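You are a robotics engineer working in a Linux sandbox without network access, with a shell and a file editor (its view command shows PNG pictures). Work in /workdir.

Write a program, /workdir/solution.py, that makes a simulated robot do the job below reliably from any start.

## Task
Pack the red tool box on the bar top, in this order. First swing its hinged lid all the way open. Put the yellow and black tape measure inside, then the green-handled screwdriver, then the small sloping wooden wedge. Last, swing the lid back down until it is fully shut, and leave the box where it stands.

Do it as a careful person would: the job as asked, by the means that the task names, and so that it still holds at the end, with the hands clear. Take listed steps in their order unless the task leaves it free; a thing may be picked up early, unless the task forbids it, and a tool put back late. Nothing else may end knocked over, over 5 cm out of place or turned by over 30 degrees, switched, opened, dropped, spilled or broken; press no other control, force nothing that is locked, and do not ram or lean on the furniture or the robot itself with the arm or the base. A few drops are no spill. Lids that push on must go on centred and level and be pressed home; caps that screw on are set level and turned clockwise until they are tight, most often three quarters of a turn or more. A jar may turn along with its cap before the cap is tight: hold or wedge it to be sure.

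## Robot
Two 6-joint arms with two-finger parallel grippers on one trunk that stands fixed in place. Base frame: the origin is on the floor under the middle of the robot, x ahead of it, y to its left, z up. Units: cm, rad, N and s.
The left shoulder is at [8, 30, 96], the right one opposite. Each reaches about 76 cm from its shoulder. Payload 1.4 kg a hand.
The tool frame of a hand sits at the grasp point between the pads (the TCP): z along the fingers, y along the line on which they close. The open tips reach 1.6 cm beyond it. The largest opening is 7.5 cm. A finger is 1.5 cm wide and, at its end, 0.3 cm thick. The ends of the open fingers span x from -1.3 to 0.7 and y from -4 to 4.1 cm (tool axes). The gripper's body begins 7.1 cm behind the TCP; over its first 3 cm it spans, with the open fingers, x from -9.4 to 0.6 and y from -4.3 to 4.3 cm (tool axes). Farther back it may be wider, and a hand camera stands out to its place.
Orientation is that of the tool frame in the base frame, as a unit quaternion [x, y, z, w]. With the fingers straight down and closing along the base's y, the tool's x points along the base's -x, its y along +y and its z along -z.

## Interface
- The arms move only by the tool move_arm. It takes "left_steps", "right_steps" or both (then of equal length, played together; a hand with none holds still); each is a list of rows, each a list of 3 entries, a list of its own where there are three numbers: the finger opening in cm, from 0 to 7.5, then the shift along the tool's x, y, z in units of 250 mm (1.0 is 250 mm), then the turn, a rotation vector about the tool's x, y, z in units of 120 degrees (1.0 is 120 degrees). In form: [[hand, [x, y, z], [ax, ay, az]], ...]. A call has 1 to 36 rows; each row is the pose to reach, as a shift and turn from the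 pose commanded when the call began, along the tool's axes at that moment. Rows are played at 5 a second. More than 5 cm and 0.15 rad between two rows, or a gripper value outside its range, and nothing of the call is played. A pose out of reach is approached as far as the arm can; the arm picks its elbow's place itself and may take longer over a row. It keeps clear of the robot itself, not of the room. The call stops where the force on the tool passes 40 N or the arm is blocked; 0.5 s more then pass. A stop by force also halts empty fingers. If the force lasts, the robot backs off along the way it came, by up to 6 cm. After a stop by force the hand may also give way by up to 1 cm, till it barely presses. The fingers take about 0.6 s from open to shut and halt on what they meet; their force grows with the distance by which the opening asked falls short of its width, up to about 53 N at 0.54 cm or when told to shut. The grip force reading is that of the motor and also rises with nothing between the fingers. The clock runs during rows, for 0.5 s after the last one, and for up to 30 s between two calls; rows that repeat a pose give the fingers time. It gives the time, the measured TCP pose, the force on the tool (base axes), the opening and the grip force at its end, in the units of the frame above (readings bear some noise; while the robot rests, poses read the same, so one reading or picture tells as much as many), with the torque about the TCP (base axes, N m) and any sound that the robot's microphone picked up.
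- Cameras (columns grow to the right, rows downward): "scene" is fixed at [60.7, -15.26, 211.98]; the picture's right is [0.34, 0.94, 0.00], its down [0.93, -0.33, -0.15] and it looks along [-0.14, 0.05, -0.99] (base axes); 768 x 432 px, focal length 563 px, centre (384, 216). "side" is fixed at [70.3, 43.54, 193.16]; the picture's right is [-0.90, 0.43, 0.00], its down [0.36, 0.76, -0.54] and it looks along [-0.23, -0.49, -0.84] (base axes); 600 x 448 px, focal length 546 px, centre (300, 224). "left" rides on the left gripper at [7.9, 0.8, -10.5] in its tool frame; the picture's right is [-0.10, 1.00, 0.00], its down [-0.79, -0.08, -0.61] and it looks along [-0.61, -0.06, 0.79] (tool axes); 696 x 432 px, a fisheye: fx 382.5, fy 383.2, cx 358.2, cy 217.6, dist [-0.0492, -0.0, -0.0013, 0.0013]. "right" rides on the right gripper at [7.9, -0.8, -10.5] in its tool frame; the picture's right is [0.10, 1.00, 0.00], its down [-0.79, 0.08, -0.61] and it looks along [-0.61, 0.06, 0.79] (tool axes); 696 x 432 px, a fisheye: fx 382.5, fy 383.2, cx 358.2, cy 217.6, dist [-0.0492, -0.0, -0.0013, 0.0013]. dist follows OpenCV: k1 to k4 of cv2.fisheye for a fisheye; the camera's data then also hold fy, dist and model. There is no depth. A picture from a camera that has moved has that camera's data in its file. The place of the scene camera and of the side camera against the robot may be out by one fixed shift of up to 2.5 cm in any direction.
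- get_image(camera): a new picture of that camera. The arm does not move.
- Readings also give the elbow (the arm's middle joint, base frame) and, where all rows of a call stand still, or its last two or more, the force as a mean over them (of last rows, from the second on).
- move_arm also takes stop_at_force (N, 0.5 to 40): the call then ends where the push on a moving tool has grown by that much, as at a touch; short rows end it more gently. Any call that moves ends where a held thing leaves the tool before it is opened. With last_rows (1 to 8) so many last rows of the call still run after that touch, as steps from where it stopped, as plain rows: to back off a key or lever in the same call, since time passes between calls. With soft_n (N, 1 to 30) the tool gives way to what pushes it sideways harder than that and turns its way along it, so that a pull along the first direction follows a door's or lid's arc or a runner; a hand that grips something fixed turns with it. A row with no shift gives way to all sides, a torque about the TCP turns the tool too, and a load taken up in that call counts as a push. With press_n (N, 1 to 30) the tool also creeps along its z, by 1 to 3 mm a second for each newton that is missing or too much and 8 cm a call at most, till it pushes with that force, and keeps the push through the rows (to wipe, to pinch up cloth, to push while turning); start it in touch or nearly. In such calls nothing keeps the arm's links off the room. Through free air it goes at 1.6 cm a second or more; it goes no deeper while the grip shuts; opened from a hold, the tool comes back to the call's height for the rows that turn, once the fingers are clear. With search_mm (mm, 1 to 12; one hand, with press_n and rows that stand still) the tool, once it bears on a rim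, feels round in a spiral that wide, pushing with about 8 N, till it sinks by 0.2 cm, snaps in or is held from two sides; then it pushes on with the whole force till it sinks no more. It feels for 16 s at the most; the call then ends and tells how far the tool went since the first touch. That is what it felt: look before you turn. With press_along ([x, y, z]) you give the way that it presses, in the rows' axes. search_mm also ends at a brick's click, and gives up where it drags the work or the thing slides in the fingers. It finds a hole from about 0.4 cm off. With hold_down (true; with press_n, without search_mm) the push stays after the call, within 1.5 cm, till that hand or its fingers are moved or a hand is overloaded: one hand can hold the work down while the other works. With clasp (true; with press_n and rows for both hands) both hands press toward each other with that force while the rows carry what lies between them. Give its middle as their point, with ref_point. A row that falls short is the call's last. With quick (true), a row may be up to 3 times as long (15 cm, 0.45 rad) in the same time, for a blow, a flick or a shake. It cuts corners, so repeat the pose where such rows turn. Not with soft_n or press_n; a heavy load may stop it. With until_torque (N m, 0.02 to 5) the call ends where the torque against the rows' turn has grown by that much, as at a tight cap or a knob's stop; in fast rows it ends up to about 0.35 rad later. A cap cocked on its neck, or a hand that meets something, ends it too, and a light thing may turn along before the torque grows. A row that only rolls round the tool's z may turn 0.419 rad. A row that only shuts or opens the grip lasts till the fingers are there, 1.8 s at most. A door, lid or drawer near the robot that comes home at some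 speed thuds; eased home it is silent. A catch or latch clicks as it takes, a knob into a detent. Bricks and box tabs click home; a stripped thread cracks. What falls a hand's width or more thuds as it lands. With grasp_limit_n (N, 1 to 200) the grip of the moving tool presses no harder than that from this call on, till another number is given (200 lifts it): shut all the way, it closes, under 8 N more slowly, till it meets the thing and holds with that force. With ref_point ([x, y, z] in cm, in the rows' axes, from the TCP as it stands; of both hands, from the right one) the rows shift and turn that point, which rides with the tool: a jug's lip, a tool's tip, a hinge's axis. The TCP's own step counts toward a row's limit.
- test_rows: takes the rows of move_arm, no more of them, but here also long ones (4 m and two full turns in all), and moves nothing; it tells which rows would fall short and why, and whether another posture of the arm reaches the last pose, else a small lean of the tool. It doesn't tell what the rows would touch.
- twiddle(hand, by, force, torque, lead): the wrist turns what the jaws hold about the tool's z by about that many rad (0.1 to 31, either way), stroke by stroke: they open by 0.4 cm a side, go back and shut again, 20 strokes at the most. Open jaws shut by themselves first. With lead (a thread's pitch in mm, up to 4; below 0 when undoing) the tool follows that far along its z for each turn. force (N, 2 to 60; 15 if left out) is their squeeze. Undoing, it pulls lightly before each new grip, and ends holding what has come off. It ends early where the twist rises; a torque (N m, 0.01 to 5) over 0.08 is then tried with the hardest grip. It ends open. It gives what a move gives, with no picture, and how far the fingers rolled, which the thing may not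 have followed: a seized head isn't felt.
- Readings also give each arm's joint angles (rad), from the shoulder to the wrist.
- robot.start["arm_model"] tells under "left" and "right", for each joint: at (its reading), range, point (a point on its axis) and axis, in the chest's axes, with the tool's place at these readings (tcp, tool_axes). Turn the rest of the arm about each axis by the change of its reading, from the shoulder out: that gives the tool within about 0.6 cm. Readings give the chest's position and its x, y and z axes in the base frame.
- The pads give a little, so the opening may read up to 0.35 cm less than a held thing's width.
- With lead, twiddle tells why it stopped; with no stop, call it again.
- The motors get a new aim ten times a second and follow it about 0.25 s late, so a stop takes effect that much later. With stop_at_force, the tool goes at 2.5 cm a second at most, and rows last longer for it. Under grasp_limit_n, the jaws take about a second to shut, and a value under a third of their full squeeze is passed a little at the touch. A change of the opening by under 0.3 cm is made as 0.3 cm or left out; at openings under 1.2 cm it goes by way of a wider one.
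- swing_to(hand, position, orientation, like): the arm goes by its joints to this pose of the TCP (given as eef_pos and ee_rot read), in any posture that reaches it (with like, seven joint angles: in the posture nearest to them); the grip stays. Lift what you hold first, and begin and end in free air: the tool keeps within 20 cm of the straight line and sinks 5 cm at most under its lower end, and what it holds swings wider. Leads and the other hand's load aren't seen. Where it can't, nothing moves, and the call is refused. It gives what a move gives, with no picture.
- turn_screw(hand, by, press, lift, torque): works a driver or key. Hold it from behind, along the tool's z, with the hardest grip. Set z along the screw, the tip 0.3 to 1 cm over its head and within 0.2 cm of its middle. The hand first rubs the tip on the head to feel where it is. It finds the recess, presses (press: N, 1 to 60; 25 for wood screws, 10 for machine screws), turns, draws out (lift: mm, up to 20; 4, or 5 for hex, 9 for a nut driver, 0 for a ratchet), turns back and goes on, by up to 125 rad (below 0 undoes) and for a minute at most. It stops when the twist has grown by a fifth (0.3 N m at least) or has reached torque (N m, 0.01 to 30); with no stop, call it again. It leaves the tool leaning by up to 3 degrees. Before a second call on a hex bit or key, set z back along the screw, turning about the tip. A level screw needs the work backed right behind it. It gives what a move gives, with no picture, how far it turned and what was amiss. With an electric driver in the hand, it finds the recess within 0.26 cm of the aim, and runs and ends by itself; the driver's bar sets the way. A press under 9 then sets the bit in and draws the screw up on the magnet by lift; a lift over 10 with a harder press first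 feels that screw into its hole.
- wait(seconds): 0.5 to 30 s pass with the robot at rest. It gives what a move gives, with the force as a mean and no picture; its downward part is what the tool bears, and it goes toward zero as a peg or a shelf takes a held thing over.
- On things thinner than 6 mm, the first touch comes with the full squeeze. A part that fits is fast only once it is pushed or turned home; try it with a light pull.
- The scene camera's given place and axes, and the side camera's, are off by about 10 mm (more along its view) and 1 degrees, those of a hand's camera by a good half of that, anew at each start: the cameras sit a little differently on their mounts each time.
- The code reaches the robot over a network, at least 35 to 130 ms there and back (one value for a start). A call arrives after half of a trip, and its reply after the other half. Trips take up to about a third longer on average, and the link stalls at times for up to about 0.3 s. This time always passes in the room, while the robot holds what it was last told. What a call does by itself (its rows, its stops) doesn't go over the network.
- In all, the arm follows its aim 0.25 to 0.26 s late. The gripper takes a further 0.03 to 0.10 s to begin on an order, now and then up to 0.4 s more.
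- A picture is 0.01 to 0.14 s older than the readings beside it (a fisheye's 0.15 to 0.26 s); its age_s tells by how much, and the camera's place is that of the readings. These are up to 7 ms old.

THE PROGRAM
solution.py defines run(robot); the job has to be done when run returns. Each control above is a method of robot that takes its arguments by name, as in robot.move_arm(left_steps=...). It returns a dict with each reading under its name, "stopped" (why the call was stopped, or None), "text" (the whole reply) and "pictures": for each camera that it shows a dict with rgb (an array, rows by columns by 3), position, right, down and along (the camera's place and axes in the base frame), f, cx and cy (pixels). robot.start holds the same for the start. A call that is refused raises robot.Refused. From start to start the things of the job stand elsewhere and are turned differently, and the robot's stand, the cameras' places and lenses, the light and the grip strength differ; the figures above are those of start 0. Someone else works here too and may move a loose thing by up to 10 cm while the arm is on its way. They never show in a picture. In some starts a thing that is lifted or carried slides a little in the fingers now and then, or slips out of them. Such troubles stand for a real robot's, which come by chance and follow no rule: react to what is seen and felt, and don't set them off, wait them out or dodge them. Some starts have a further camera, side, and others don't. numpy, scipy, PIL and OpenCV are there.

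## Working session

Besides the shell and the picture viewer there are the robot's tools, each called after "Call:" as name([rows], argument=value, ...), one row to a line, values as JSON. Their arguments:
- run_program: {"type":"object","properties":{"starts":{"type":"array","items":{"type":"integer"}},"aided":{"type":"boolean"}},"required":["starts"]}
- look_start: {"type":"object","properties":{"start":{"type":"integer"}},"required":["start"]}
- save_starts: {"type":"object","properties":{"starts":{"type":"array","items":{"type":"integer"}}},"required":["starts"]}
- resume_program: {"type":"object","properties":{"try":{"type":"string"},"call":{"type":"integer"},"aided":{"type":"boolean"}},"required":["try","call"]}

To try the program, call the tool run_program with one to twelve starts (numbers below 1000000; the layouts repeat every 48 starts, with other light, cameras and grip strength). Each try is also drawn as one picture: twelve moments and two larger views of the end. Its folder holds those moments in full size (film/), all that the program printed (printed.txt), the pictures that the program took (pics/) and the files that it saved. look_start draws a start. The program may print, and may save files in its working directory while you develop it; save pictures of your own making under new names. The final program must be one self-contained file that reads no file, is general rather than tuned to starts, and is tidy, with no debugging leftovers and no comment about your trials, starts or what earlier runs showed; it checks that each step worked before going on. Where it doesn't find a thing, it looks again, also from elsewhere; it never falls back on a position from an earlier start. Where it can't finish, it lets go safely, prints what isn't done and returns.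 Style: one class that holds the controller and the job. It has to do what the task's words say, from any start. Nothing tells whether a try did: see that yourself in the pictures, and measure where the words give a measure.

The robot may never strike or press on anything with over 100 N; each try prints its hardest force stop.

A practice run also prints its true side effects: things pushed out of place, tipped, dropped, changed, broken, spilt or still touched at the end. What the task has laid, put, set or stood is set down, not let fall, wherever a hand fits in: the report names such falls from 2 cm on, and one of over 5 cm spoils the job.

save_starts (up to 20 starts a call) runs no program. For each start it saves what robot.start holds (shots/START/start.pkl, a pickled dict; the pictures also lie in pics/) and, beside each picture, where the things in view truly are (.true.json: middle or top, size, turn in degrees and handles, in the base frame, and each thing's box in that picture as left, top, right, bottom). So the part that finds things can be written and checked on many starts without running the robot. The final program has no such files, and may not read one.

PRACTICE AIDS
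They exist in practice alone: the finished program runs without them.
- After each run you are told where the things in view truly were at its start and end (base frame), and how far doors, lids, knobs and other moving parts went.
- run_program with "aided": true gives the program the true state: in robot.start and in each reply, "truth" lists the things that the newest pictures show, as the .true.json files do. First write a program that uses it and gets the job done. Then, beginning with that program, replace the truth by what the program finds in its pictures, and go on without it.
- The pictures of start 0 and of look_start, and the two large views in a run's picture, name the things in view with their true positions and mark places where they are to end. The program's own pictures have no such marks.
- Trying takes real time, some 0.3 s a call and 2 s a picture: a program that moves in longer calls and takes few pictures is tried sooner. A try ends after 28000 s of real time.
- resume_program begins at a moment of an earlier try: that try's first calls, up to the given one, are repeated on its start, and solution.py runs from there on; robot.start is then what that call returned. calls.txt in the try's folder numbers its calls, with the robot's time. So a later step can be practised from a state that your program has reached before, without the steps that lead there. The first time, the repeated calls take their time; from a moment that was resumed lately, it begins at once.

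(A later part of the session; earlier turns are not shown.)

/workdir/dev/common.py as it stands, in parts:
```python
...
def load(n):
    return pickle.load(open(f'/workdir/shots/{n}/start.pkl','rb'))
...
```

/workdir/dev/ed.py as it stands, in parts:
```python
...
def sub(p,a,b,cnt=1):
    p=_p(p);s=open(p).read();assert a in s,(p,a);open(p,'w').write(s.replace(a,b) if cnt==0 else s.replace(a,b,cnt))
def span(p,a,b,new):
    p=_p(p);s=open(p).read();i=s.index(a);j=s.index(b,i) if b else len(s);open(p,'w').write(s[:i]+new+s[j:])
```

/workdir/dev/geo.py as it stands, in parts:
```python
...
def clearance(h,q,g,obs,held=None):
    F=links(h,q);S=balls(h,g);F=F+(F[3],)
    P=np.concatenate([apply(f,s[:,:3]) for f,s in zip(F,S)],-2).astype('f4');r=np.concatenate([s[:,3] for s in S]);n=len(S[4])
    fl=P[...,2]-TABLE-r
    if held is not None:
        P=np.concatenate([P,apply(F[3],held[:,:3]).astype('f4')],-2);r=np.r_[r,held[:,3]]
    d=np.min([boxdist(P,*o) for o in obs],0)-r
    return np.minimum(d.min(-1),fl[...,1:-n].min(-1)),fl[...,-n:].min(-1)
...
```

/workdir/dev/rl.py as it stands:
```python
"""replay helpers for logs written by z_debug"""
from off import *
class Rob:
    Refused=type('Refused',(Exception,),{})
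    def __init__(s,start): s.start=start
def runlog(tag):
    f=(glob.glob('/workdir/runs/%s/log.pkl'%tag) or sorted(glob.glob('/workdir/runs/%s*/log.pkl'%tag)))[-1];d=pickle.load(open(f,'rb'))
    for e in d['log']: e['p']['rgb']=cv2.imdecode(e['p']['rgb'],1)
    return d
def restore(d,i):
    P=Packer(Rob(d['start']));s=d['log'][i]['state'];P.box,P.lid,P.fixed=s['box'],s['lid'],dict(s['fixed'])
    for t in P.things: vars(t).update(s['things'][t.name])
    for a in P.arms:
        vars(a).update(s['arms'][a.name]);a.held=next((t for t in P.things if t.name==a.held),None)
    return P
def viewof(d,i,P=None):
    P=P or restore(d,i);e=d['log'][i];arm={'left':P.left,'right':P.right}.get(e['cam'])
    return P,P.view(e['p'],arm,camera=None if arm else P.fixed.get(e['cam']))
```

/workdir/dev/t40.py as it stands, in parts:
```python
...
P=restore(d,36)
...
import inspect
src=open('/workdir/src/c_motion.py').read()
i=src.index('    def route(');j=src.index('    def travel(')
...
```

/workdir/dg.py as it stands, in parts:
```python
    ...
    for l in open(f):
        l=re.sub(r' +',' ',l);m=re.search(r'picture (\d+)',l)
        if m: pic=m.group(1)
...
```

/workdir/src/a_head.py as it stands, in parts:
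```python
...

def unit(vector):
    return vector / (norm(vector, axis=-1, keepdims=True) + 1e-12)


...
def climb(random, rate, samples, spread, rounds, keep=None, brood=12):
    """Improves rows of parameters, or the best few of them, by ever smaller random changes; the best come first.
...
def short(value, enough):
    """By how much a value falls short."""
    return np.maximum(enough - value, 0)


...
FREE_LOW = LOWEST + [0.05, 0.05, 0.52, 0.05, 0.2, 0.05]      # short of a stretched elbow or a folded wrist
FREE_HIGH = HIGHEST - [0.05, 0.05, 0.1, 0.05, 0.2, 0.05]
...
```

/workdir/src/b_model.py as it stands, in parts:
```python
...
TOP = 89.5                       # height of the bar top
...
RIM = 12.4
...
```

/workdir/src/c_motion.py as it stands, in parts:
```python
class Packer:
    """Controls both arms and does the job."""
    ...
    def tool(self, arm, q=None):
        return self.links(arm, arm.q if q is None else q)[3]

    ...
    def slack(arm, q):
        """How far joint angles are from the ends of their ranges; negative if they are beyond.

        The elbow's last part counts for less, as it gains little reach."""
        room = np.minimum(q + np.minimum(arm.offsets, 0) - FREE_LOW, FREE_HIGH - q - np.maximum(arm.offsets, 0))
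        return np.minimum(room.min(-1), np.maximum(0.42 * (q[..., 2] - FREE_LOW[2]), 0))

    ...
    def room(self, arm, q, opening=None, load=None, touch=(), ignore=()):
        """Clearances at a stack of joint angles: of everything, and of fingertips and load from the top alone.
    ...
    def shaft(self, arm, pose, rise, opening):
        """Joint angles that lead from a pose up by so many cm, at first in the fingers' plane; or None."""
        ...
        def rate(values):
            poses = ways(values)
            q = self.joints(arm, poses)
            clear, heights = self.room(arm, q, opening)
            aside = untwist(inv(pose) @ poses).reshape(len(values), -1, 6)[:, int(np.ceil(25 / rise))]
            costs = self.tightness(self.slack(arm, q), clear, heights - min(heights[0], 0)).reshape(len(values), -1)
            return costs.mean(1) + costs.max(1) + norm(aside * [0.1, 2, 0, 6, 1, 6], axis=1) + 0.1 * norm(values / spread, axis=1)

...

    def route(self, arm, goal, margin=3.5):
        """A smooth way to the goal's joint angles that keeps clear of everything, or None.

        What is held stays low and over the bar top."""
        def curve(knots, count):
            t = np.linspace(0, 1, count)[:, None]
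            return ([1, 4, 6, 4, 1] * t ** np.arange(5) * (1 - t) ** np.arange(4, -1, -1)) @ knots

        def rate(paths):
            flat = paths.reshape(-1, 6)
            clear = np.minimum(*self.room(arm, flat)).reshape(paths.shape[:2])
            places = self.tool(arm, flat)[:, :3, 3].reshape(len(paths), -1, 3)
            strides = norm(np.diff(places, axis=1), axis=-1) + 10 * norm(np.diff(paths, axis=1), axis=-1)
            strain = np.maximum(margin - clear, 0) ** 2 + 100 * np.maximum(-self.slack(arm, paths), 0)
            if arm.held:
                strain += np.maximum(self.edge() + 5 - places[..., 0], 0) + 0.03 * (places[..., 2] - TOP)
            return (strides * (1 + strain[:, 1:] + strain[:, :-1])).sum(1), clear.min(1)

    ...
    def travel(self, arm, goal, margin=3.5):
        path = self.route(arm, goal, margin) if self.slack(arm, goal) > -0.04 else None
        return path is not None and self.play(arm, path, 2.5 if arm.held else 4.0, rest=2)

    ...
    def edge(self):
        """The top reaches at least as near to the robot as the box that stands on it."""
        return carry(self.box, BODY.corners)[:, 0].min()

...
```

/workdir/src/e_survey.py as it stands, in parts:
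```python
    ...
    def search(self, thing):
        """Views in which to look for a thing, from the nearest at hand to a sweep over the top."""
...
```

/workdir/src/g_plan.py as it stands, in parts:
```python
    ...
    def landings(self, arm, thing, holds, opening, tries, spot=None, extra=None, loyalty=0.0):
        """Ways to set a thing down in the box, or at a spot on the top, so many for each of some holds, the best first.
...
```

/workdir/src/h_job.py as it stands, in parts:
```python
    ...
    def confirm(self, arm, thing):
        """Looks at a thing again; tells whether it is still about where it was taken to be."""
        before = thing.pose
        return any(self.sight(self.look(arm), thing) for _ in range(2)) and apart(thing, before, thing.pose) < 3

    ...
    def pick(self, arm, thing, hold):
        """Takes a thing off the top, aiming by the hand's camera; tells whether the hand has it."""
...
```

```bash
cd /workdir && python - <<'E'
import re,glob
for f in sorted(glob.glob('runs/028*/trace.txt')):
    L=[re.sub(r' +',' ',l.rstrip()).replace('np.float64','') for l in open(f) if not re.match(r'\[[ 0-9.]*\] *\. ',l)]
    for i,l in enumerate(L):
        if '< pick -> False' in l:
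            j=max(k for k in range(i) if '> pick(' in L[k])
            print(f)
            print('\n'.join(x[:150] for x in L[j:i+6] if not re.search('picture|confirm.*True|release|locate\(',x)))
E
```

```text
runs/028_start100001/trace.txt
[ 76 165.1] > pick(left, tape measure, n=1 [0.41])
[ 77 178.0] = grip(left, 7.50) -> None miss [-0.03 -0.11 -0.32 -0. -0. 0.01] w 7.51
[ 78 180.8] = travel(left, [0.2 0.09 1.87 0.6 2.16 0.69]) -> True miss [-0.06 -0.07 0.08 0. -0. 0. ] w 7.51
[ 79 180.8] = sight(view, tape measure) -> True <[49.96 32.14 91.66] z[0.01 0. 1. ]> yaw 36
[ 80 182.9] = slide(left, <[46.75 29.82 96.15] z[ 0.56 0.41 -0.72]>) -> True miss [ 0.02 -0.09 -0.03 0. 0. -0. ] w 7.51
[ 83 185.2] = settle(left, [0.25, 0.08000000000000007, 0.25], 8) -> True miss [ 0.05 0.08 0.09 -0. 0. -0. ] w 7.51
[ 84 185.2] = sight(view, tape measure) -> True <[49.99 32.12 91.78] z[0.01 0. 1. ]> yaw 35
[ 85 187.6] = slide(left, <[48.18 30.82 94.47] z[ 0.57 0.4 -0.72]>, 0.90) -> True miss [ 1.16 0.26 0.33 -0.01 0.04 0.01] w 7.51
[ 86 188.9] = grip(left, 7.50) -> None miss [ 1.2 0.29 0.32 -0.01 0.04 0.01] w 7.51
[ 87 190.9] = slide(left, <[45.63 29. 97.7 ] z[ 0.57 0.4 -0.72]>) -> True miss [-0.03 0.02 0.04 0. 0. 0. ] w 7.51
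[ 87 190.9] < pick -> False
[ 88 190.9] = sight(view, tape measure) -> True <[50.39 32.28 91.78] z[0.01 0. 1. ]> yaw 33
[ 88 190.9] < locate -> None <[50.39 32.28 91.78] z[0.01 0. 1. ]> yaw 33
[ 88 190.9] > plan(tape measure, [('direct', 'left')])
runs/028_start200002/trace.txt
[ 70 161.2] > pick(left, tape measure, n=1 [0.61])
[ 71 182.0] = grip(left, 7.50) -> None miss [ 0.04 -0.03 0.17 0. 0.01 0. ] w 7.51
[ 72 185.2] = travel(left, [0.32 0.46 1.38 0.92 2.24 1.06]) -> True miss [ 0.06 -0.03 0.07 -0. 0. 0. ] w 7.51
[ 73 185.2] = sight(view, tape measure) -> True <[54. 27.36 91.72] z[0. 0. 1.]> yaw -131
[ 74 187.3] = slide(left, <[51.65 24.68 96.18] z[ 0.46 0.52 -0.72]>) -> True miss [ 0.22 0.05 0.25 -0. 0. 0. ] w 7.51
[ 75 188.2] = settle(left, [0.25, 0.08000000000000007, 0.25], 8) -> True miss [-0.09 -0.01 -0.11 -0. -0. 0. ] w 7.51
[ 76 188.2] = sight(view, tape measure) -> True <[53.88 27.68 91.72] z[ 0.01 -0. 1. ]> yaw -129
[ 77 189.8] = slide(left, <[51.67 24.89 96.18] z[ 0.43 0.54 -0.72]>) -> True miss [-0.3 -0.27 -0.23 0. 0. -0.01] w 7.51
[ 78 190.6] = settle(left, [0.25, 0.08000000000000007, 0.25], 8) -> True miss [ 0.06 0.06 0.02 0. -0. 0. ] w 7.51
[ 79 190.6] = sight(view, tape measure) -> True <[53.93 27.58 91.68] z[ 0.01 -0. 1. ]> yaw -130
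[ 80 193.2] = slide(left, <[52.76 26.18 94.34] z[ 0.45 0.53 -0.72]>, 0.90) -> True miss [ 1.47 0.61 0.48 -0.02 0.04 0.02] w 7.51
[ 81 194.6] = grip(left, 7.50) -> None miss [ 1.47 0.61 0.48 -0.02 0.04 0.02] w 7.51
[ 82 196.6] = slide(left, <[50.76 23.8 97.59] z[ 0.45 0.53 -0.72]>) -> True miss [-0.15 0.07 -0.16 0. -0. 0. ] w 7.51
[ 82 196.6] < pick -> False
[ 83 196.6] = sight(view, tape measure) -> True <[54.85 27.84 91.73] z[ 0.01 -0. 1. ]> yaw -135
[ 83 196.6] < locate -> None <[54.85 27.84 91.73] z[ 0.01 -0. 1. ]> yaw -135
[ 83 196.6] > plan(tape measure, [('direct', 'left')])
runs/028_start200002/trace.txt
[106 245.6] > pick(left, tape measure, n=1 [0.41])
[107 262.0] = grip(left, 7.50) -> None miss [ 0.02 0.04 0.21 -0. 0.01 0. ] w 7.51
[108 264.7] = travel(left, [-0.07 0.36 1.51 0.97 2.29 1.18]) -> True miss [-0.21 0.19 -0.04 -0. -0. -0.01] w 7.51
[109 264.7] = sight(view, tape measure) -> True <[47.82 46.74 91.79] z[0.01 0. 1. ]> yaw -101
[110 268.1] = slide(left, <[47.07 42.83 96.31] z[ 0.13 0.68 -0.72]>) -> True miss [-0.01 0.13 0.03 -0.01 0. 0.01] w 7.51
[111 269.0] = settle(left, [0.25, 0.08000000000000007, 0.25], 8) -> True miss [-0.04 0.06 0.04 -0. -0. 0.01] w 7.51
[112 269.0] = sight(view, tape measure) -> True <[47.7 46.95 91.79] z[ 0.01 -0. 1. ]> yaw -100
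[113 270.5] = slide(left, <[47.03 43.02 96.31] z[ 0.12 0.69 -0.72]>) -> True miss [ 0.08 -0.06 0.07 -0. 0. 0. ] w 7.51
[113 270.5] = settle(left, [0.25, 0.08000000000000007, 0.25], 8) -> True miss [ 0.08 -0.06 0.07 -0. 0. 0. ] w 7.51
[114 270.5] = sight(view, tape measure) -> True <[47.76 46.9 91.82] z[ 0.01 -0. 1. ]> yaw -101
[115 272.0] = slide(left, <[47.05 42.98 96.34] z[ 0.13 0.69 -0.72]>) -> True miss [ 0.1 0.15 0.1 -0.01 -0. 0. ] w 7.51
[117 273.7] = settle(left, [0.25, 0.08000000000000007, 0.25], 8) -> True miss [-0.05 0.05 0.18 -0.01 -0. -0.01] w 7.51
[118 273.7] = sight(view, tape measure) -> True <[47.73 46.7 91.85] z[0.01 0. 1. ]> yaw -100
[119 277.3] = slide(left, <[47.36 44.49 94.58] z[ 0.12 0.69 -0.72]>, 0.90) -> True miss [ 0.8 0.39 0.96 -0.02 0.02 0. ] w 7.51
[120 278.7] = grip(left, 7.50) -> None miss [ 0.8 0.39 0.96 -0.02 0.02 0. ] w 7.51
[121 280.7] = slide(left, <[46.82 41.4 97.81] z[ 0.12 0.69 -0.72]>) -> True miss [-0.16 -0.1 -0.15 -0. -0. -0.01] w 7.51
[121 280.7] < pick -> False (4s cpu)
[122 280.7] = sight(view, tape measure) -> True <[47.99 47.29 91.82] z[0.01 0. 1. ]> yaw -103
[122 280.7] < locate -> None <[47.99 47.29 91.82] z[0.01 0. 1. ]> yaw -103
[122 280.7] > plan(tape measure, [('direct', 'left')])
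runs/028_start200002/trace.txt
[169 407.0] > pick(right, wedge, n=1 [0.86])
[170 413.2] = grip(right, 5.90) -> None miss [-0.35 0.09 0.2 -0. -0. 0. ] w 5.89
[171 418.0] = travel(right, [0.89 0.69 1.04 0.7 1.84 0.27]) -> True miss [-0.14 0.06 0.15 0. -0. 0. ] w 5.89
[172 418.0] = sight(view, wedge) -> True <[50.67 17. 91.51] z[-0. -0. 1.]> yaw 30
[173 419.9] = slide(right, <[45.59 13.96 97.12] z[ 0.6 0.36 -0.71]>) -> True miss [-0.01 0.07 0.08 -0. 0. -0. ] w 5.89
[173 419.9] = settle(right, [0.25, 0.3, 0.25], 8) -> True miss [-0.01 0.07 0.08 -0. 0. -0. ] w 5.89
[174 419.9] = sight(view, wedge) -> True <[51.4 17.01 91.45] z[0.01 0.01 1. ]> yaw 29
[175 422.2] = slide(right, <[47.88 14.92 95.36] z[ 0.59 0.35 -0.72]>, 0.90) -> True miss [-0.03 0.09 0.12 -0. 0. -0. ] w 5.89
[175 422.2] = slide(right, <[50.85 16.69 91.74] z[ 0.59 0.35 -0.72]>, 0.90) -> False miss [-0.03 0.09 0.12 -0. 0. -0. ] w 5.89
[176 423.6] = grip(right, 5.90) -> None miss [-0.03 0.09 0.12 -0. 0. -0. ] w 5.89
[177 425.7] = slide(right, <[45.22 13.33 98.61] z[ 0.59 0.35 -0.72]>) -> True miss [-0.23 -0.01 -0.24 0. -0. 0. ] w 5.89
[177 425.7] < pick -> False
[178 425.7] = sight(view, wedge) -> True <[50.11 16.66 91.24] z[ 0. -0. 1.]> yaw 30
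[178 425.7] < locate -> None <[50.11 16.66 91.24] z[ 0. -0. 1.]> yaw 30
[178 425.7] > plan(wedge, [('direct', 'right')])
runs/028_start400004/trace.txt
[ 97 214.9] > pick(right, tape measure, n=1 [0.39])
[ 98 227.2] = grip(right, 7.50) -> None miss [ 0.18 0.08 -0.08 -0. 0. 0.01] w 7.50
[ 99 232.3] = travel(right, [0.96 0.61 1.2 0.61 1.63 0.08]) -> True miss [-0.4 -0.02 0.03 -0. -0.01 -0. ] w 7.50
[100 232.3] = sight(view, tape measure) -> True <[42.71 19.4 92.12] z[-0. -0. 1.]> yaw 46
[101 234.4] = slide(right, <[40.03 16.61 96.63] z[ 0.47 0.49 -0.73]>) -> True miss [-0.05 -0.02 -0.04 0. 0. 0. ] w 7.50
[101 234.4] = settle(right, [0.25, 0.08000000000000007, 0.25], 8) -> True miss [-0.05 -0.02 -0.04 0. 0. 0. ] w 7.50
[102 234.4] = sight(view, tape measure) -> True <[42.7 19.32 92.15] z[-0. -0. 1.]> yaw 46
[103 236.7] = slide(right, <[41.2 17.75 94.84] z[ 0.47 0.5 -0.73]>, 0.90) -> True miss [0.87 0.03 0.65 0. 0.02 0. ] w 7.50
[104 238.1] = grip(right, 7.50) -> None miss [0.87 0.03 0.65 0. 0.02 0. ] w 7.50
[105 240.2] = slide(right, <[39.07 15.52 98.11] z[ 0.47 0.5 -0.73]>) -> True miss [-0.05 0.08 -0.11 -0. -0. -0. ] w 7.50
[105 240.2] < pick -> False
[106 240.2] = sight(view, tape measure) -> True <[43.08 19.27 91.53] z[-0. -0. 1.]> yaw 49
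[106 240.2] < locate -> None <[43.08 19.27 91.53] z[-0. -0. 1.]> yaw 49
[106 240.2] > plan(tape measure, [('direct', 'right')])
runs/028_start600006/trace.txt
[ 70 154.6] > pick(left, tape measure, n=1 [0.43])
[ 71 171.3] = grip(left, 7.50) -> None miss [-0.13 -0.09 -0.12 0. -0. 0. ] w 7.50
[ 72 174.6] = travel(left, [0.1 0.56 1.31 0.62 1.86 0.27]) -> True miss [-0.06 -0.07 0.08 0. -0. 0. ] w 7.50
[ 73 174.6] = sight(view, tape measure) -> True <[63.26 28.97 91.7 ] z[0. 0. 1.]> yaw 22
[ 74 176.9] = slide(left, <[59.79 27.58 96.19] z[ 0.64 0.26 -0.72]>) -> True miss [-0.08 -0.03 0.03 0. 0. -0. ] w 7.50
[ 74 176.9] = settle(left, [0.25, 0.08000000000000007, 0.25], 8) -> True miss [-0.08 -0.03 0.03 0. 0. -0. ] w 7.50
[ 75 176.9] = sight(view, tape measure) -> True <[63.16 28.86 91.77] z[0. 0. 1.]> yaw 21
[ 76 178.4] = slide(left, <[59.67 27.51 96.26] z[ 0.64 0.25 -0.72]>) -> True miss [-0.02 0.04 -0.1 -0. 0. -0. ] w 7.50
[ 76 178.4] = settle(left, [0.25, 0.08000000000000007, 0.25], 8) -> True miss [-0.02 0.04 -0.1 -0. 0. -0. ] w 7.50
[ 77 178.4] = sight(view, tape measure) -> True <[63.18 28.97 91.82] z[0. 0. 1.]> yaw 21
[ 78 179.9] = slide(left, <[59.68 27.61 96.3 ] z[ 0.64 0.25 -0.72]>) -> True miss [-0.06 -0.03 -0.04 -0. -0. -0. ] w 7.50
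[ 78 179.9] = settle(left, [0.25, 0.08000000000000007, 0.25], 8) -> True miss [-0.06 -0.03 -0.04 -0. -0. -0. ] w 7.50
[ 79 179.9] = sight(view, tape measure) -> True <[63.15 29.17 91.87] z[0. 0. 1.]> yaw 22
[ 80 181.5] = slide(left, <[59.67 27.76 96.35] z[ 0.64 0.26 -0.72]>) -> True miss [-0.17 -0.14 -0.1 0.01 -0. 0. ] w 7.50
[ 81 182.3] = settle(left, [0.25, 0.08000000000000007, 0.25], 8) -> True miss [-0.18 0.02 -0.04 -0. -0.01 0. ] w 7.50
[ 82 182.3] = sight(view, tape measure) -> True <[63.17 29.13 91.78] z[0. 0. 1.]> yaw 22
[ 83 184.6] = slide(left, <[61.29 28.37 94.46] z[ 0.64 0.26 -0.72]>, 0.90) -> True miss [ 0.96 0.2 0.85 -0. 0.02 0.01] w 7.50
[ 84 186.1] = grip(left, 7.50) -> None miss [ 0.96 0.2 0.85 -0. 0.02 0.01] w 7.50
[ 85 188.1] = slide(left, <[58.42 27.22 97.72] z[ 0.64 0.26 -0.72]>) -> True miss [-0.05 0.17 -0.13 -0. -0. -0. ] w 7.50
[ 85 188.1] < pick -> False (2s cpu)
[ 86 188.1] = sight(view, tape measure) -> True <[63.44 29.06 91.83] z[0. 0. 1.]> yaw 20
[ 86 188.1] < locate -> None <[63.44 29.06 91.83] z[0. 0. 1.]> yaw 20
[ 86 188.1] > plan(tape measure, [('direct', 'left')])<stdin>:8: SyntaxWarning: invalid escape sequence '\('
```

```bash
cd /workdir && cat > dev/t41.py <<'E'
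import re,glob,sys,numpy as np
num=lambda s:[float(x) for x in re.findall(r'-?\d+\.?\d*',s)]
rows=[]
for f in sorted(glob.glob('/workdir/runs/0[2-9]*/trace.txt')):
    if int(f.split('/')[-2][:3])<int(sys.argv[1]): continue
    L=[re.sub(r' +',' ',l.rstrip()).replace('np.float64','') for l in open(f) if not re.match(r'\[[ 0-9.]*\] *\. ',l)]
    for j,l in enumerate(L):
        m=re.search(r'> pick\((\w+), tape',l)
        if not m: continue
        i=next((k for k in range(j,len(L)) if '< pick' in L[k]),None)
        if i is None: continue
        ok='True' in L[i]
        sl=[k for k in range(j,i) if '0.90) ->' in L[k]]
        if not sl: continue
        pre=[L[k] for k in range(j,sl[0]) if '= settle' in L[k]][-1]
        y0=[num(L[k].split('yaw')[1])[0] for k in range(j,i) if '= sight' in L[k]][-1]
        y1=next((num(L[k].split('yaw')[1])[0] for k in range(i,len(L)) if '< locate' in L[k]),0)
        z=num(L[sl[0]].split('z[')[1].split(']')[0])
        print(f.split('/')[-2],m.group(1),'OK  ' if ok else 'FAIL','hd %4.0f tilt %2.0f'%(np.degrees(np.arctan2(z[1],z[0])),np.degrees(np.arccos(-z[2]))),'rel %4.0f'%((y0-np.degrees(np.arctan2(z[1],z[0]))+90)%360-90),'pre',num(pre.split('miss')[1])[1],'->',[num(L[k].split('miss')[1])[:3] for k in sl], '' if ok else 'dyaw %d'%(y1-y0))
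E
python dev/t41.py 22
```

```text
Traceback (most recent call last):
  File "/workdir/dev/t41.py", line 16, in <module>
    y0=[num(L[k].split('yaw')[1])[0] for k in range(j,i) if '= sight' in L[k]][-1]
            ~~~~~~~~~~~~~~~~~^^^
IndexError: list index out of range
```

```bash
cd /workdir && sed -i "s/if '= sight' in L\[k\]\]/if '= sight' in L[k] and 'yaw' in L[k]]/" dev/t41.py && python dev/t41.py 22 2>&1 | cut -c1-170
```

```text
024_start1057 left OK   hd   79 tilt 44 rel  180 pre -0.02 -> [[0.25, 0.05, 0.2], [0.22, -0.01, 0.29]] 
024_start2031 left OK   hd   68 tilt 40 rel  180 pre 0.05 -> [[0.08, 0.08, 0.09], [0.06, 0.05, 0.13]] 
024_start2031 right OK   hd   54 tilt 50 rel  180 pre -0.04 -> [[0.05, -0.22, 0.07], [0.1, 0.04, 0.3]] 
024_start3002 left OK   hd   72 tilt 33 rel  179 pre 0.08 -> [[0.11, 0.1, 0.2], [0.09, 0.0, 0.04]] 
024_start3002 right OK   hd   47 tilt 48 rel  180 pre 0.06 -> [[0.13, 0.09, -0.01], [0.12, 0.18, -0.02]] 
024_start4026 left FAIL hd   99 tilt 11 rel  177 pre -0.02 -> [[-0.15, -0.15, 1.88]] dyaw -8
024_start4026 left FAIL hd   74 tilt 35 rel  180 pre 0.04 -> [[0.89, 0.2, 0.98]] dyaw -4
024_start4026 left FAIL hd   70 tilt 43 rel  180 pre -0.02 -> [[0.84, 0.13, 0.84]] dyaw -5
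024_start4026 left FAIL hd   65 tilt 44 rel  180 pre -0.05 -> [[0.92, 0.56, 0.55]] dyaw 11
024_start4026 left FAIL hd   65 tilt 38 rel  180 pre 0.06 -> [[1.0, 0.22, 0.91]] dyaw -6
024_start4026 left FAIL hd   59 tilt 44 rel  180 pre -0.06 -> [[0.73, 0.34, 0.55]] dyaw 96
024_start4026 left OK   hd  -27 tilt 44 rel   -0 pre 0.07 -> [[0.08, 0.02, 0.12], [0.04, 0.05, 0.03]] 
024_start5037 left OK   hd  -76 tilt 41 rel  181 pre -0.04 -> [[0.02, -0.12, 0.04], [0.12, -0.09, 0.06]] 
024_start5037 right OK   hd   44 tilt 51 rel  180 pre 0.01 -> [[-0.15, -0.16, 0.03], [0.16, 0.15, 0.14]] 
024_start6029 left OK   hd  -56 tilt 46 rel  179 pre -0.07 -> [[-0.16, -0.04, -0.3], [0.08, -0.03, 0.13]] 
025_start123456 left OK   hd  -37 tilt 45 rel  180 pre 0.01 -> [[0.04, -0.02, -0.04], [-0.07, 0.01, -0.04]] 
025_start234567 left FAIL hd   58 tilt 36 rel  181 pre 0.07 -> [[0.88, 0.23, 1.16]] dyaw -3
025_start234567 left OK   hd   57 tilt 34 rel  179 pre -0.04 -> [[0.09, -0.11, 0.1], [0.17, -0.16, 0.32]] 
025_start3002 left OK   hd   72 tilt 11 rel  179 pre -0.01 -> [[0.08, -0.03, -0.09], [0.2, -0.1, 0.01]] 
025_start3002 right OK   hd   44 tilt 48 rel  180 pre 0.02 -> [[0.01, 0.11, 0.04], [0.0, -0.02, 0.03]] 
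025_start345678 left OK   hd  -56 tilt 45 rel    0 pre 0.01 -> [[0.31, -0.03, 0.31], [0.32, -0.03, 0.18]] 
025_start456789 left OK   hd  -18 tilt 44 rel   -0 pre 0.07 -> [[-0.11, 0.03, 0.07], [-0.19, 0.23, 0.09]] 
025_start5037 left OK   hd  -73 tilt 31 rel  180 pre -0.07 -> [[0.02, -0.21, 0.03], [-0.2, -0.25, -0.29]] 
025_start5037 right FAIL hd   45 tilt 51 rel  180 pre 0.07 -> [[0.1, -0.05, 0.02], [0.1, -0.05, 0.02]] dyaw -2
025_start5037 right OK   hd   45 tilt 51 rel  180 pre -0.02 -> [[0.39, 0.01, 0.06], [0.33, 0.06, 0.16]] 
025_start567891 left OK   hd  -40 tilt 24 rel  181 pre -0.01 -> [[0.06, 0.07, -0.04], [0.01, -0.11, 0.17]] 
025_start567891 right OK   hd   38 tilt 46 rel  180 pre 0.03 -> [[0.29, 0.18, 0.11], [0.34, 0.15, 0.02]] 
025_start6029 left OK   hd  -56 tilt 46 rel  180 pre -0.05 -> [[0.11, 0.02, 0.11], [0.19, 0.11, 0.14]] 
025_start678912 left OK   hd  -39 tilt 44 rel  180 pre -0.05 -> [[-0.21, -0.06, -0.07], [-0.07, -0.02, 0.04]] 
027_start3002 left OK   hd   71 tilt 34 rel  180 pre -0.02 -> [[0.14, -0.03, 0.11], [0.11, -0.01, 0.22]] 
027_start3002 right OK   hd   43 tilt 46 rel  180 pre 0.02 -> [[0.41, -0.05, 0.33], [0.38, -0.08, 0.34]] 
027_start345678 left OK   hd  -58 tilt 45 rel   -1 pre -0.02 -> [[-0.03, 0.11, -0.02], [0.33, -0.08, 0.16]] 
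027_start4026 left OK   hd  -71 tilt 11 rel    2 pre 0.07 -> [[-0.01, 0.0, -0.02], [0.04, 0.16, 0.05]] 
027_start456789 left OK   hd  -18 tilt 44 rel   -0 pre -0.06 -> [[-0.09, -0.02, 0.04], [-0.1, 0.01, 0.0]] 
027_start678912 left OK   hd  -37 tilt 44 rel  179 pre -0.04 -> [[0.02, -0.1, -0.0], [0.07, -0.02, -0.06]] 
027_start789123 left OK   hd  -40 tilt 30 rel  180 pre -0.06 -> [[-0.11, -0.03, 0.07], [0.04, 0.03, 0.09]] 
027_start789123 right OK   hd   39 tilt 46 rel  179 pre 0.05 -> [[0.04, 0.04, 0.29], [0.31, -0.05, 0.37]] 
028_start100001 left FAIL hd   35 tilt 44 rel   -0 pre 0.08 -> [[1.16, 0.26, 0.33]] dyaw -2
028_start100001 left OK   hd   33 tilt 44 rel   -0 pre -0.06 -> [[0.14, -0.06, 0.07], [-0.02, -0.24, -0.01]] 
028_start110010 left OK   hd  -72 tilt  8 rel    3 pre 0.02 -> [[-0.02, 0.17, 0.39], [0.08, 0.11, -0.1]] 
028_start110010 left OK   hd  -43 tilt 45 rel   -0 pre -0.01 -> [[0.27, -0.03, 0.05], [0.22, -0.1, 0.07]] 
028_start200002 left FAIL hd   50 tilt 44 rel  180 pre 0.06 -> [[1.47, 0.61, 0.48]] dyaw -5
028_start200002 left OK   hd   45 tilt 23 rel  180 pre 0.0 -> [[-0.18, 0.02, -0.11], [0.21, 0.15, 0.38]] 
028_start200002 left FAIL hd   80 tilt 44 rel  180 pre 0.05 -> [[0.8, 0.39, 0.96]] dyaw -3
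028_start200002 left OK   hd   78 tilt 44 rel  179 pre 0.02 -> [[-0.09, 0.02, 0.1], [0.08, 0.07, 0.15]] 
028_start300003 left OK   hd  -39 tilt 26 rel  180 pre 0.01 -> [[0.25, -0.05, 0.24], [0.34, 0.05, 0.26]] 
028_start300003 right OK   hd   42 tilt 46 rel  180 pre 0.08 -> [[0.35, -0.08, 0.15], [0.4, -0.24, 0.24]] 
028_start400004 left OK   hd   47 tilt 11 rel   -3 pre 0.05 -> [[0.14, 0.04, -0.03], [0.19, 0.08, 0.03]] 
028_start400004 right FAIL hd   47 tilt 43 rel   -1 pre -0.02 -> [[0.87, 0.03, 0.65]] dyaw 3
028_start400004 right OK   hd   47 tilt 44 rel    1 pre -0.04 -> [[-0.22, 0.12, -0.16], [-0.37, 0.03, 0.01]] 
028_start500005 left OK   hd    2 tilt 43 rel    1 pre 0.01 -> [[-0.29, 0.13, -0.03], [-0.22, 0.04, 0.04]] 
028_start600006 left FAIL hd   22 tilt 44 rel   -0 pre 0.02 -> [[0.96, 0.2, 0.85]] dyaw -2
028_start600006 left OK   hd   21 tilt 37 rel    0 pre -0.08 -> [[0.11, -0.1, 0.23], [0.11, -0.01, 0.34]] 
028_start700007 left OK   hd  -42 tilt 36 rel   -0 pre 0.03 -> [[-0.22, 0.04, -0.08], [-0.18, 0.0, -0.02]] 
028_start800008 left OK   hd  -10 tilt 44 rel  180 pre 0.04 -> [[0.14, -0.05, 0.18], [0.04, -0.01, 0.07]] 
028_start900009 left OK   hd  -90 tilt  0 rel  182 pre -0.02 -> [[0.3, 0.25, 0.2], [0.15, 0.16, 0.1]] 
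028_start900009 right OK   hd   55 tilt 48 rel  179 pre 0.07 -> [[0.25, -0.05, 0.23], [0.3, 0.0, 0.33]] 
```

```bash
cd /workdir && ls runs/028_start400004 runs/028_start400004/film | head -40; cat > dev/t42.py <<'E'
import re,glob,sys,numpy as np
for f in sorted(glob.glob('/workdir/runs/%s*/trace.txt'%sys.argv[1])):
    last={};out=[];fb=[]
    ctx=[]
    for l in open(f):
        l=re.sub(r' +',' ',l)
        m=re.search(r'= sight\(view, (\w+).*True <\[ ?([-\d.]+) +([-\d.]+)',l)
        if m:
            p=np.array([float(m.group(2)),float(m.group(3))]);n=m.group(1)
            if n in last and np.linalg.norm(p-last[n])>1.8: out.append('%s %s moved %.1f'%(l[:12],n,np.linalg.norm(p-last[n])))
            last[n]=p
        m=re.search(r'> (put|drag)\(\w+',l)
        if m: last.pop(cur,None)
        m=re.search(r'> pack\((\w+)',l)
        if m: cur=m.group(1)
        if '= follow_box' in l: fb.append('T' if 'True' in l else 'F')
        m=re.search(r'> (lift_lip|enter_cage|leave_cage|check_box)',l)
        if m: fb.append(' '+m.group(1)[:2]+m.group(1)[-2:])
    print(f.split('/')[-2],out,''.join(fb))
E
python dev/t42.py 028; python dev/t42.py 027;python dev/t42.py 025
```

```text
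runs/028_start400004:
calls.txt
film
film.png
log.pkl
pics
printed.txt
solution.py
trace.txt

runs/028_start400004/film:
00_0s.png
01_23s.png
02_54s.png
03_97s.png
04_114s.png
05_144s.png
06_182s.png
07_227s.png
08_272s.png
09_349s.png
10_414s.png
11_495s.png
028_start100001 []  liipT engeTT legeT choxT choxT engeTT liipT legeT choxT
028_start110010 ['[ 14 21.4] = screwdriver moved 2.2', '[ 79 191.6]  tape moved 24.4']  liipT engeTT legeT choxT choxT engeTT liipT legeT choxT
028_start200002 ['[ 14 21.3] = screwdriver moved 6.4', '[169 407.0]  wedge moved 2.0']  liipT engeTT legeT choxT choxT engeTT liipT legeT choxT
028_start300003 []  liipT engeTT legeT choxT choxT engeTT liipT legeT choxT
028_start400004 []  liipT engeTT legeT choxT choxT engeTT liipT legeT choxT
028_start500005 []  liipT engeTT legeT choxT choxT engeTT liipT legeT choxT
028_start600006 []  liipT engeTT legeT choxT choxT engeTT liipT legeT choxT
028_start700007 ['[ 14 24.4] = screwdriver moved 2.6', '[ 73 160.1]  tape moved 2.9', '[111 235.7]  screwdriver moved 1.9', '[135 304.2]  wedge moved 3.0']  liipT engeTT legeT choxT choxT engeTT liipT legeT choxT
028_start800008 []  liipT engeTT legeT choxT choxT engeTT liipT legeT choxT
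028_start900009 ['[146 347.9]  wedge moved 2.1']  liipT engeTT legeT choxT choxT engeTT liipT legeT choxT
027_start3002 ['[143 311.8]  screwdriver moved 4.1', '[188 410.2]  wedge moved 1.9']  liipT engeTT legeT choxT choxT engeTT liipT legeT choxT
027_start345678 []  liipT engeTT legeT choxT choxT engeTT liipT legeT choxT
027_start4026 ['[ 77 185.3]  tape moved 24.6']  liipT engeTT legeT choxT choxT engeTT liipT legeT choxT
027_start456789 []  liipT engeTT legeT choxT choxT engeTT liipT legeT choxT
027_start678912 []  liipT engeTT legeT choxT choxT engeTT liipT legeT choxT
027_start789123 []  liipT engeTT legeT choxT choxT engeTT liipT legeT choxT
025_start123456 []  liipT engeTT legeT choxT choxT engeTT liipT legeT choxT
025_start234567 ['[ 77 153.4]  tape moved 2.7']  liipT engeTT legeT choxT choxT engeTT liipT legeT choxT
025_start3002 ['[ 14 19.6] = wedge moved 1.9', '[126 252.3]  screwdriver moved 2.0', '[151 311.0]  wedge moved 2.6']  liipT engeTT legeT choxT choxT engeTT liipT legeT choxT
025_start345678 []  liipT engeT choxT liipT engeT choxT liipT engeTT legeT choxT choxT engeTT liipT legeT choxT
025_start4026 []  liipT engeTT legeT choxT
025_start456789 []  liipT engeTT legeT choxT choxT engeTT liipT legeT choxTT
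025_start5037 ['[ 14 19.4] = tape moved 9.1', '[ 69 146.0]  tape moved 9.8', '[ 78 168.9]  tape moved 6.0', '[152 325.5]  screwdriver moved 1.8', '[175 367.5]  wedge moved 1.9']  liipT engeTT legeT choxT choxT engeTT liipT legeT choxT
025_start567891 []  liipT engeTT legeT choxT choxT engeTT liipT legeT choxT
025_start6029 ['[ 14 19.2] = tape moved 4.0', '[ 71 145.4]  tape moved 3.6', '[ 80 168.9]  tape moved 5.8']  liipT engeTT legeT choxT choxT engeTT liipT legeT choxT
025_start678912 []  liipT engeT choxT liipT engeT choxT liipT engeT choxT liipT engeT choxT liipT engeTT legeT choxT choxT engeTT liipT legeT choxT
```

```bash
cd /workdir && cp -r src old/src_ctx7 && cat dev/ed.py && cat > dev/e50.py <<'E'
from ed import *
sub('a_head','''def unit(vector):''','''def curves(knots, count):
    """Evenly spaced points on the smooth curves that are laid down by sets of five knots."""
    def at(t):
        return ([1, 4, 6, 4, 1] * t[..., None] ** np.arange(5) * (1 - t[..., None]) ** np.arange(4, -1, -1)) @ knots

    fine = np.linspace(0, 1, 60)
    lengths = np.cumsum(norm(np.diff(at(fine), axis=1, prepend=knots[:, :1]), axis=-1) + 1e-9, 1)
    return at(np.array([np.interp(np.linspace(0, length[-1], count), length, fine) for length in lengths]))


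def unit(vector):''')
span('c_motion','        def curve(knots, count):','        def rate(paths):','')
E
grep -n "def span" -A8 dev/ed.py
```

```text
def _p(p): return '/workdir/src/'+p+('' if p.endswith('.py') else '.py')
def sub(p,a,b,cnt=1):
    p=_p(p);s=open(p).read();assert a in s,(p,a);open(p,'w').write(s.replace(a,b) if cnt==0 else s.replace(a,b,cnt))
def span(p,a,b,new):
    p=_p(p);s=open(p).read();i=s.index(a);j=s.index(b,i) if b else len(s);open(p,'w').write(s[:i]+new+s[j:])
4:def span(p,a,b,new):
5-    p=_p(p);s=open(p).read();i=s.index(a);j=s.index(b,i) if b else len(s);open(p,'w').write(s[:i]+new+s[j:])
```

```bash
cd /workdir/dev && cat >> e50.py <<'E'
span('c_motion','        straight = np.linspace(arm.goal, goal, 5)','    def travel(','''        straight = np.linspace(arm.goal, goal, 5)
        ends = rate(straight[None, [0, 4]])[1][0]
        needed = min(2.0, 0.7 * ends, ends - 0.3)
        path = np.linspace(arm.goal, goal, 60)
        if not arm.held and rate(path[None])[1][0] > min(margin, ends - 0.05):
            return path
        for boldness in (0.25, 0.5, 0.8):
            best, mean, spread = straight, straight, boldness * np.array([0, 1, 1, 1, 0])[:, None] * np.ones(6)
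            for _ in range(14):
                knots = np.concatenate([[best], mean + spread * self.random.normal(size=(60, 5, 6))])
                elite = knots[np.argsort(rate(curves(knots, 24))[0])[:8]]
                best, mean, spread = elite[0], elite.mean(0), 0.5 * spread + 0.5 * elite.std(0)
            path = curves(best[None], 100)[0]
            if rate(path[None])[1][0] > needed and self.slack(arm, path[10:-10]).min() > -0.045:
                return path
        return None

''')
E
python e50.py && sed -i '/^import inspect/,$d' t40.py && cat >> t40.py <<'E'
for k in range(6):
    path=P.route(a,s[-1],3)
    if path is None: print(None);continue
    print(np.minimum(*P.room(a,path))[::5].round(1),P.tool(a,path[::14])[:,:3,3].round(0).tolist())
E
OMP_NUM_THREADS=1 python t40.py
```

```text
offsets [ 0.   -0.    0.   -0.04  0.01 -0.04] [-0.29 -0.1   0.28] q [ 0.98  0.91  0.73  1.43  1.93 -1.87]
start q [ 0.98  0.82  0.83  1.35  1.95 -1.86] slack 0.11062838414337794 room (array([2.11]), array([6.63]))
goal [ 0.34  0.58  0.8   1.43  1.33 -1.91] 0.0579476641323613 (array([4.69]), array([8.72])) [ 52.7  13.5 106.9]
False 3.3342978954315186
goal [ 0.34  0.7   0.68  1.32  1.54 -1.92] 0.05211218686781032 (array([4.77]), array([12.46])) [ 58.3  14.9 106.7]
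False 2.503286361694336
goal [ 0.34  0.56  0.95  1.02  1.4  -1.65] 0.16686734895411648 (array([5.34]), array([9.44])) [ 58.3  13.  106.9]
False 2.2525198459625244
goal [ 0.37  0.62  0.97  0.85  1.64 -1.83] 0.14878505204476555 (array([5.]), array([14.98])) [ 62.4  13.9 106.6]
False 2.387632131576538
None
None
None
None
None
None
```

```bash
cd /workdir/dev && cat > e51.py <<'E'
from ed import *
span('c_motion','        def rate(paths):\n            flat = paths','    def travel(','''        def clearance(q):
            return np.minimum(*self.room(arm, q))

        def rate(paths):
            flat = paths.reshape(-1, 6)
            clear, places = clearance(flat).reshape(paths.shape[:2]), self.tool(arm, paths)[..., :3, 3]
            strides = norm(np.diff(places, axis=1), axis=-1) + 10 * norm(np.diff(paths, axis=1), axis=-1)
            strain = short(clear, margin) ** 2 + 60 * short(clear, needed + 0.3) + 100 * short(self.slack(arm, paths), 0)
            if arm.held:
                strain += short(places[..., 0], self.edge() + 5) + 0.03 * (places[..., 2] - TOP)
            return (strides * (1 + strain[:, 1:] + strain[:, :-1])).sum(1)

        straight, path = np.linspace(arm.goal, goal, 5), np.linspace(arm.goal, goal, 60)
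        ends = clearance(path[[0, -1]]).min()
        needed = min(2.0, 0.7 * ends, ends - 0.3)
        if not arm.held and clearance(path).min() > min(margin, ends - 0.05):
            return path
        for boldness in (0.25, 0.5, 0.8):
            best, mean, spread = straight, straight, boldness * np.array([0, 1, 1, 1, 0])[:, None] * np.ones(6)
            for _ in range(14):
                knots = np.concatenate([[best], mean + spread * self.random.normal(size=(60, 5, 6))])
                elite = knots[np.argsort(rate(curves(knots, 24)))[:8]]
                best, mean, spread = elite[0], elite.mean(0), 0.5 * spread + 0.5 * elite.std(0)
            path = curves(best[None], 100)[0]
            if clearance(path).min() > needed and self.slack(arm, path[10:-10]).min() > -0.045:
                return path
        return None

''')
E
python e51.py; OMP_NUM_THREADS=1 python t40.py
```

```text
offsets [ 0.   -0.    0.   -0.04  0.01 -0.04] [-0.29 -0.1   0.28] q [ 0.98  0.91  0.73  1.43  1.93 -1.87]
start q [ 0.98  0.82  0.83  1.35  1.95 -1.86] slack 0.11062838414337794 room (array([2.11]), array([6.63]))
goal [ 0.34  0.58  0.8   1.43  1.33 -1.91] 0.0579476641323613 (array([4.69]), array([8.72])) [ 52.7  13.5 106.9]
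False 2.470134735107422
goal [ 0.34  0.7   0.68  1.32  1.54 -1.92] 0.05211218686781032 (array([4.77]), array([12.46])) [ 58.3  14.9 106.7]
False 2.727788209915161
goal [ 0.34  0.56  0.95  1.02  1.4  -1.65] 0.16686734895411648 (array([5.34]), array([9.44])) [ 58.3  13.  106.9]
False 2.683328151702881
goal [ 0.37  0.62  0.97  0.85  1.64 -1.83] 0.14878505204476555 (array([5.]), array([14.98])) [ 62.4  13.9 106.6]
False 2.5499603748321533
None
[2.1 2.9 3.6 3.  3.2 3.2 2.9 1.9 4.8 6.  5.3 5.3 4.7 2.6 2.4 2.9 3.5 4.1 4.8 5.5] [[43.0, -7.0, 98.0], [37.0, -14.0, 96.0], [36.0, -15.0, 102.0], [42.0, -7.0, 112.0], [51.0, 4.0, 115.0], [57.0, 10.0, 111.0], [61.0, 13.0, 108.0], [62.0, 14.0, 107.0]]
None
None
[2.1 1.6 3.7 5.9 5.6 5.9 5.9 6.  4.  4.4 5.6 6.  6.  6.  6.  6.  6.  6.  6.  6. ] [[43.0, -7.0, 98.0], [41.0, -15.0, 101.0], [40.0, -20.0, 110.0], [41.0, -16.0, 122.0], [42.0, -8.0, 129.0], [49.0, 0.0, 126.0], [57.0, 6.0, 117.0], [62.0, 13.0, 107.0]]
[2.1 3.  3.4 3.8 3.7 3.4 3.1 2.8 2.8 4.6 4.5 6.  6.  5.1 2.9 3.1 4.2 5.4 5.  4.5] [[43.0, -7.0, 98.0], [44.0, -11.0, 98.0], [46.0, -15.0, 103.0], [48.0, -17.0, 115.0], [53.0, -9.0, 130.0], [61.0, 2.0, 126.0], [66.0, 12.0, 113.0], [63.0, 14.0, 107.0]]
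```

```bash
cd /workdir/dev && cat > t43.py <<'E'
"""collect route cases"""
from rl import *
import re
cases=[]
for f in sorted(glob.glob('/workdir/runs/028*/trace.txt')+glob.glob('/workdir/runs/027*/trace.txt')):
    tag=f.split('/')[-2];d=runlog(tag)
    L=[re.sub(r' +',' ',l.rstrip()) for l in open(f) if not re.match(r'\[[ 0-9.]*\] *\. ',l)]
    for j,l in enumerate(L):
        m=re.search(r'> put\((\w+), ([\d.]+), None',l)
        if not m: continue
        k0=max(k for k in range(j) if '> pick(' in L[k]);name=re.search(r'pick\(\w+, ([\w ]+),',L[k0]).group(1)
        sl=[k for k in range(k0,j) if '0.90) ->' in L[k]]
        pic=int([re.search(r'picture (\d+)',L[k]).group(1) for k in range(k0,sl[0]) if 'picture' in L[k]][-1])
        pos=[float(x) for x in re.findall(r'-?\d+\.?\d*',L[sl[-1]].split('<[')[1].split(']')[0])]
        P=restore(d,pic);a={'left':P.left,'right':P.right}[m.group(1)];th=next(t for t in P.things if t.name==name)
        target=P.tool(a,a.goal).copy();target[:3,3]=pos
        th.in_hand=inv(target)@th.pose;a.held=th;a.opening=0;a.width=th.grips[0][3]
        path=P.shaft(a,target,5,a.width)
        if path is None: continue
        a.goal=a.q=path[-1];op=float(m.group(2))
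        Ls=P.landings(a,th,th.in_hand[None],op,6)
        s=P.shaft(a,Ls.tools[0],RIM+2.5,op)
        if s is None: continue
        for x in P.arms: x.views=[]
        P.robot=None
        cases.append((tag,name,pickle.dumps(dict(vars(P))),a.name,s[-1],3))
    # free moves between pictures of one arm
    for i in range(10,len(d['log'])-1):
        e,n=d['log'][i],d['log'][i+1]
        if e['cam']==n['cam'] and e['cam'] in('left','right') and abs(e['state']['arms'][e['cam']]['goal']-n['state']['arms'][e['cam']]['goal']).max()>0.5 and not e['state']['arms'][e['cam']]['held'] and i%2:
            P=restore(d,i+1);a={'left':P.left,'right':P.right}[e['cam']];g=a.goal
            if a.held: continue
            a.goal=a.q=e['state']['arms'][e['cam']]['goal'];P.robot=None
            if np.minimum(*P.room(a,a.goal[None]))[0]>0.5: cases.append((tag,'free',pickle.dumps(dict(vars(P))),a.name,g,3.5))
pickle.dump(cases,open('/tmp/routes.pkl','wb'));print(len(cases),sum(c[1]=='free' for c in cases))
E
OMP_NUM_THREADS=1 python t43.py
cat > t44.py <<'E'
from rl import *
import time,textwrap,sys
def get(path):
    src=open(path).read();i=src.index('    def route(');j=src.index('    def travel(') if '    def travel(' in src else len(src)
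    g=dict(globals());exec(textwrap.dedent(src[i:j]),g);return g['route']
R=get(sys.argv[1]);res=[]
for tag,name,st,an,goal,margin in pickle.load(open('/tmp/routes.pkl','rb')):
    P=Packer.__new__(Packer);vars(P).update(pickle.loads(st));a={'left':P.left,'right':P.right}[an]
    for k in range(5 if '800008' in tag and name=='screwdriver' else 1):
        t=time.process_time();p=R(P,a,goal,margin);t=time.process_time()-t
        if p is None: res.append((name=='free',0,t,np.nan,np.nan,np.nan,np.nan,np.nan));print('fail',tag,name);continue
        p=np.vstack([np.linspace(x,y,4)[:-1] for x,y in zip(p,p[1:])]);c=np.minimum(*P.room(a,p));pl=P.tool(a,p)[:,:3,3];ds=norm(np.diff(pl,axis=0),axis=1)
        res.append((name=='free',1,t,ds.sum(),norm(np.diff(p,axis=0),axis=1).sum(),c.min()-min(c[0],c[-1],margin),pl[:,2].max(),(ds*short(pl[1:,0],P.edge()+2)).sum()))
res=np.array(res)
for fr in (0,1):
    r=res[res[:,0]==fr];print('free' if fr else 'held',len(r),'ok %.2f cpu %.2f len %.1f rad %.2f dip %.2f top %.1f off %.1f'%tuple(np.nanmean(r[:,1:],0)),'worst dip %.2f top %.0f len %.0f'%(np.nanmin(r[:,5]),np.nanmax(r[:,6]),np.nanmax(r[:,3])))
E
cat > /tmp/r2.py <<'E'
    def route(self, arm, goal, margin=3.5):
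        def clearance(q):
            return np.minimum(*self.room(arm, q))

        def ways(bends, count):
            knots = straight + np.pad(bends.reshape(-1, 3, 6), ((0, 0), (1, 1), (0, 0)))
            return curves(np.clip(knots, np.minimum(FREE_LOW + 0.1, straight.min(0)), np.maximum(FREE_HIGH - 0.1, straight.max(0))), count)

        def rate(bends):
            paths = ways(bends, 24)
            clear, places = clearance(paths.reshape(-1, 6)).reshape(len(paths), -1), self.tool(arm, paths)[..., :3, 3]
            strides = norm(np.diff(places, axis=1), axis=-1) + 10 * norm(np.diff(paths, axis=1), axis=-1)
            strain = short(clear, margin) ** 2 + 60 * short(clear, needed + 0.3)
            if arm.held:
                strain += short(places[..., 0], self.edge() + 5) + 0.03 * (places[..., 2] - TOP)
            return (strides * (1 + strain[:, 1:] + strain[:, :-1])).sum(1)

        straight, path = np.linspace(arm.goal, goal, 5), np.linspace(arm.goal, goal, 60)
        ends = clearance(path[[0, -1]]).min()
        needed = min(2.0, 0.7 * ends, ends - 0.3)
        if not arm.held and clearance(path).min() > min(margin, ends - 0.05):
            return path
        for boldness in (0.5, 0.8, 1.1):
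            samples = self.random.normal(size=(400, 18)) * np.linspace(0, boldness, 400)[:, None]
            for path in ways(climb(self.random, rate, samples, 0.3, 18, 4, 12)[0], 100):
                if clearance(path).min() > needed:
                    return path
        return None
E
export OMP_NUM_THREADS=1; (python t44.py /workdir/old/src_ctx7/c_motion.py > /tmp/o1 2>&1; python t44.py /workdir/src/c_motion.py >/tmp/o2 2>&1) & python t44.py /tmp/r2.py; wait; echo old; cat /tmp/o1; echo barrier; cat /tmp/o2
```

```text
139 90
fail 028_start800008 screwdriver
fail 028_start800008 screwdriver
fail 028_start800008 screwdriver
fail 028_start800008 screwdriver
held 61 ok 0.93 cpu 1.59 len 50.1 rad 2.21 dip -0.34 top 116.2 off 12.2 worst dip -0.87 top 141 len 119
free 90 ok 1.00 cpu 0.29 len 28.0 rad 2.05 dip 0.82 top 113.1 off 103.3 worst dip -0.38 top 130 len 79
old
fail 027_start4026 screwdriver
fail 028_start800008 screwdriver
fail 028_start800008 screwdriver
fail 028_start800008 screwdriver
fail 028_start800008 screwdriver
fail 028_start800008 screwdriver
fail 028_start800008 screwdriver
fail 028_start800008 screwdriver
fail 028_start800008 screwdriver
fail 028_start800008 screwdriver
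fail 028_start800008 screwdriver
held 61 ok 0.82 cpu 0.95 len 44.3 rad 2.03 dip -0.33 top 114.0 off 0.0 worst dip -1.00 top 131 len 78
free 90 ok 1.00 cpu 0.11 len 27.8 rad 2.03 dip 0.82 top 113.0 off 103.0 worst dip -0.50 top 130 len 80
barrier
fail 028_start800008 screwdriver
fail 028_start800008 screwdriver
fail 028_start800008 screwdriver
fail 028_start800008 screwdriver
fail 028_start800008 screwdriver
fail 028_start800008 screwdriver
held 61 ok 0.90 cpu 1.19 len 48.8 rad 2.13 dip -0.32 top 116.0 off 7.1 worst dip -0.91 top 141 len 100
free 90 ok 1.00 cpu 0.14 len 27.9 rad 2.03 dip 0.83 top 113.1 off 103.1 worst dip -0.44 top 130 len 79
```

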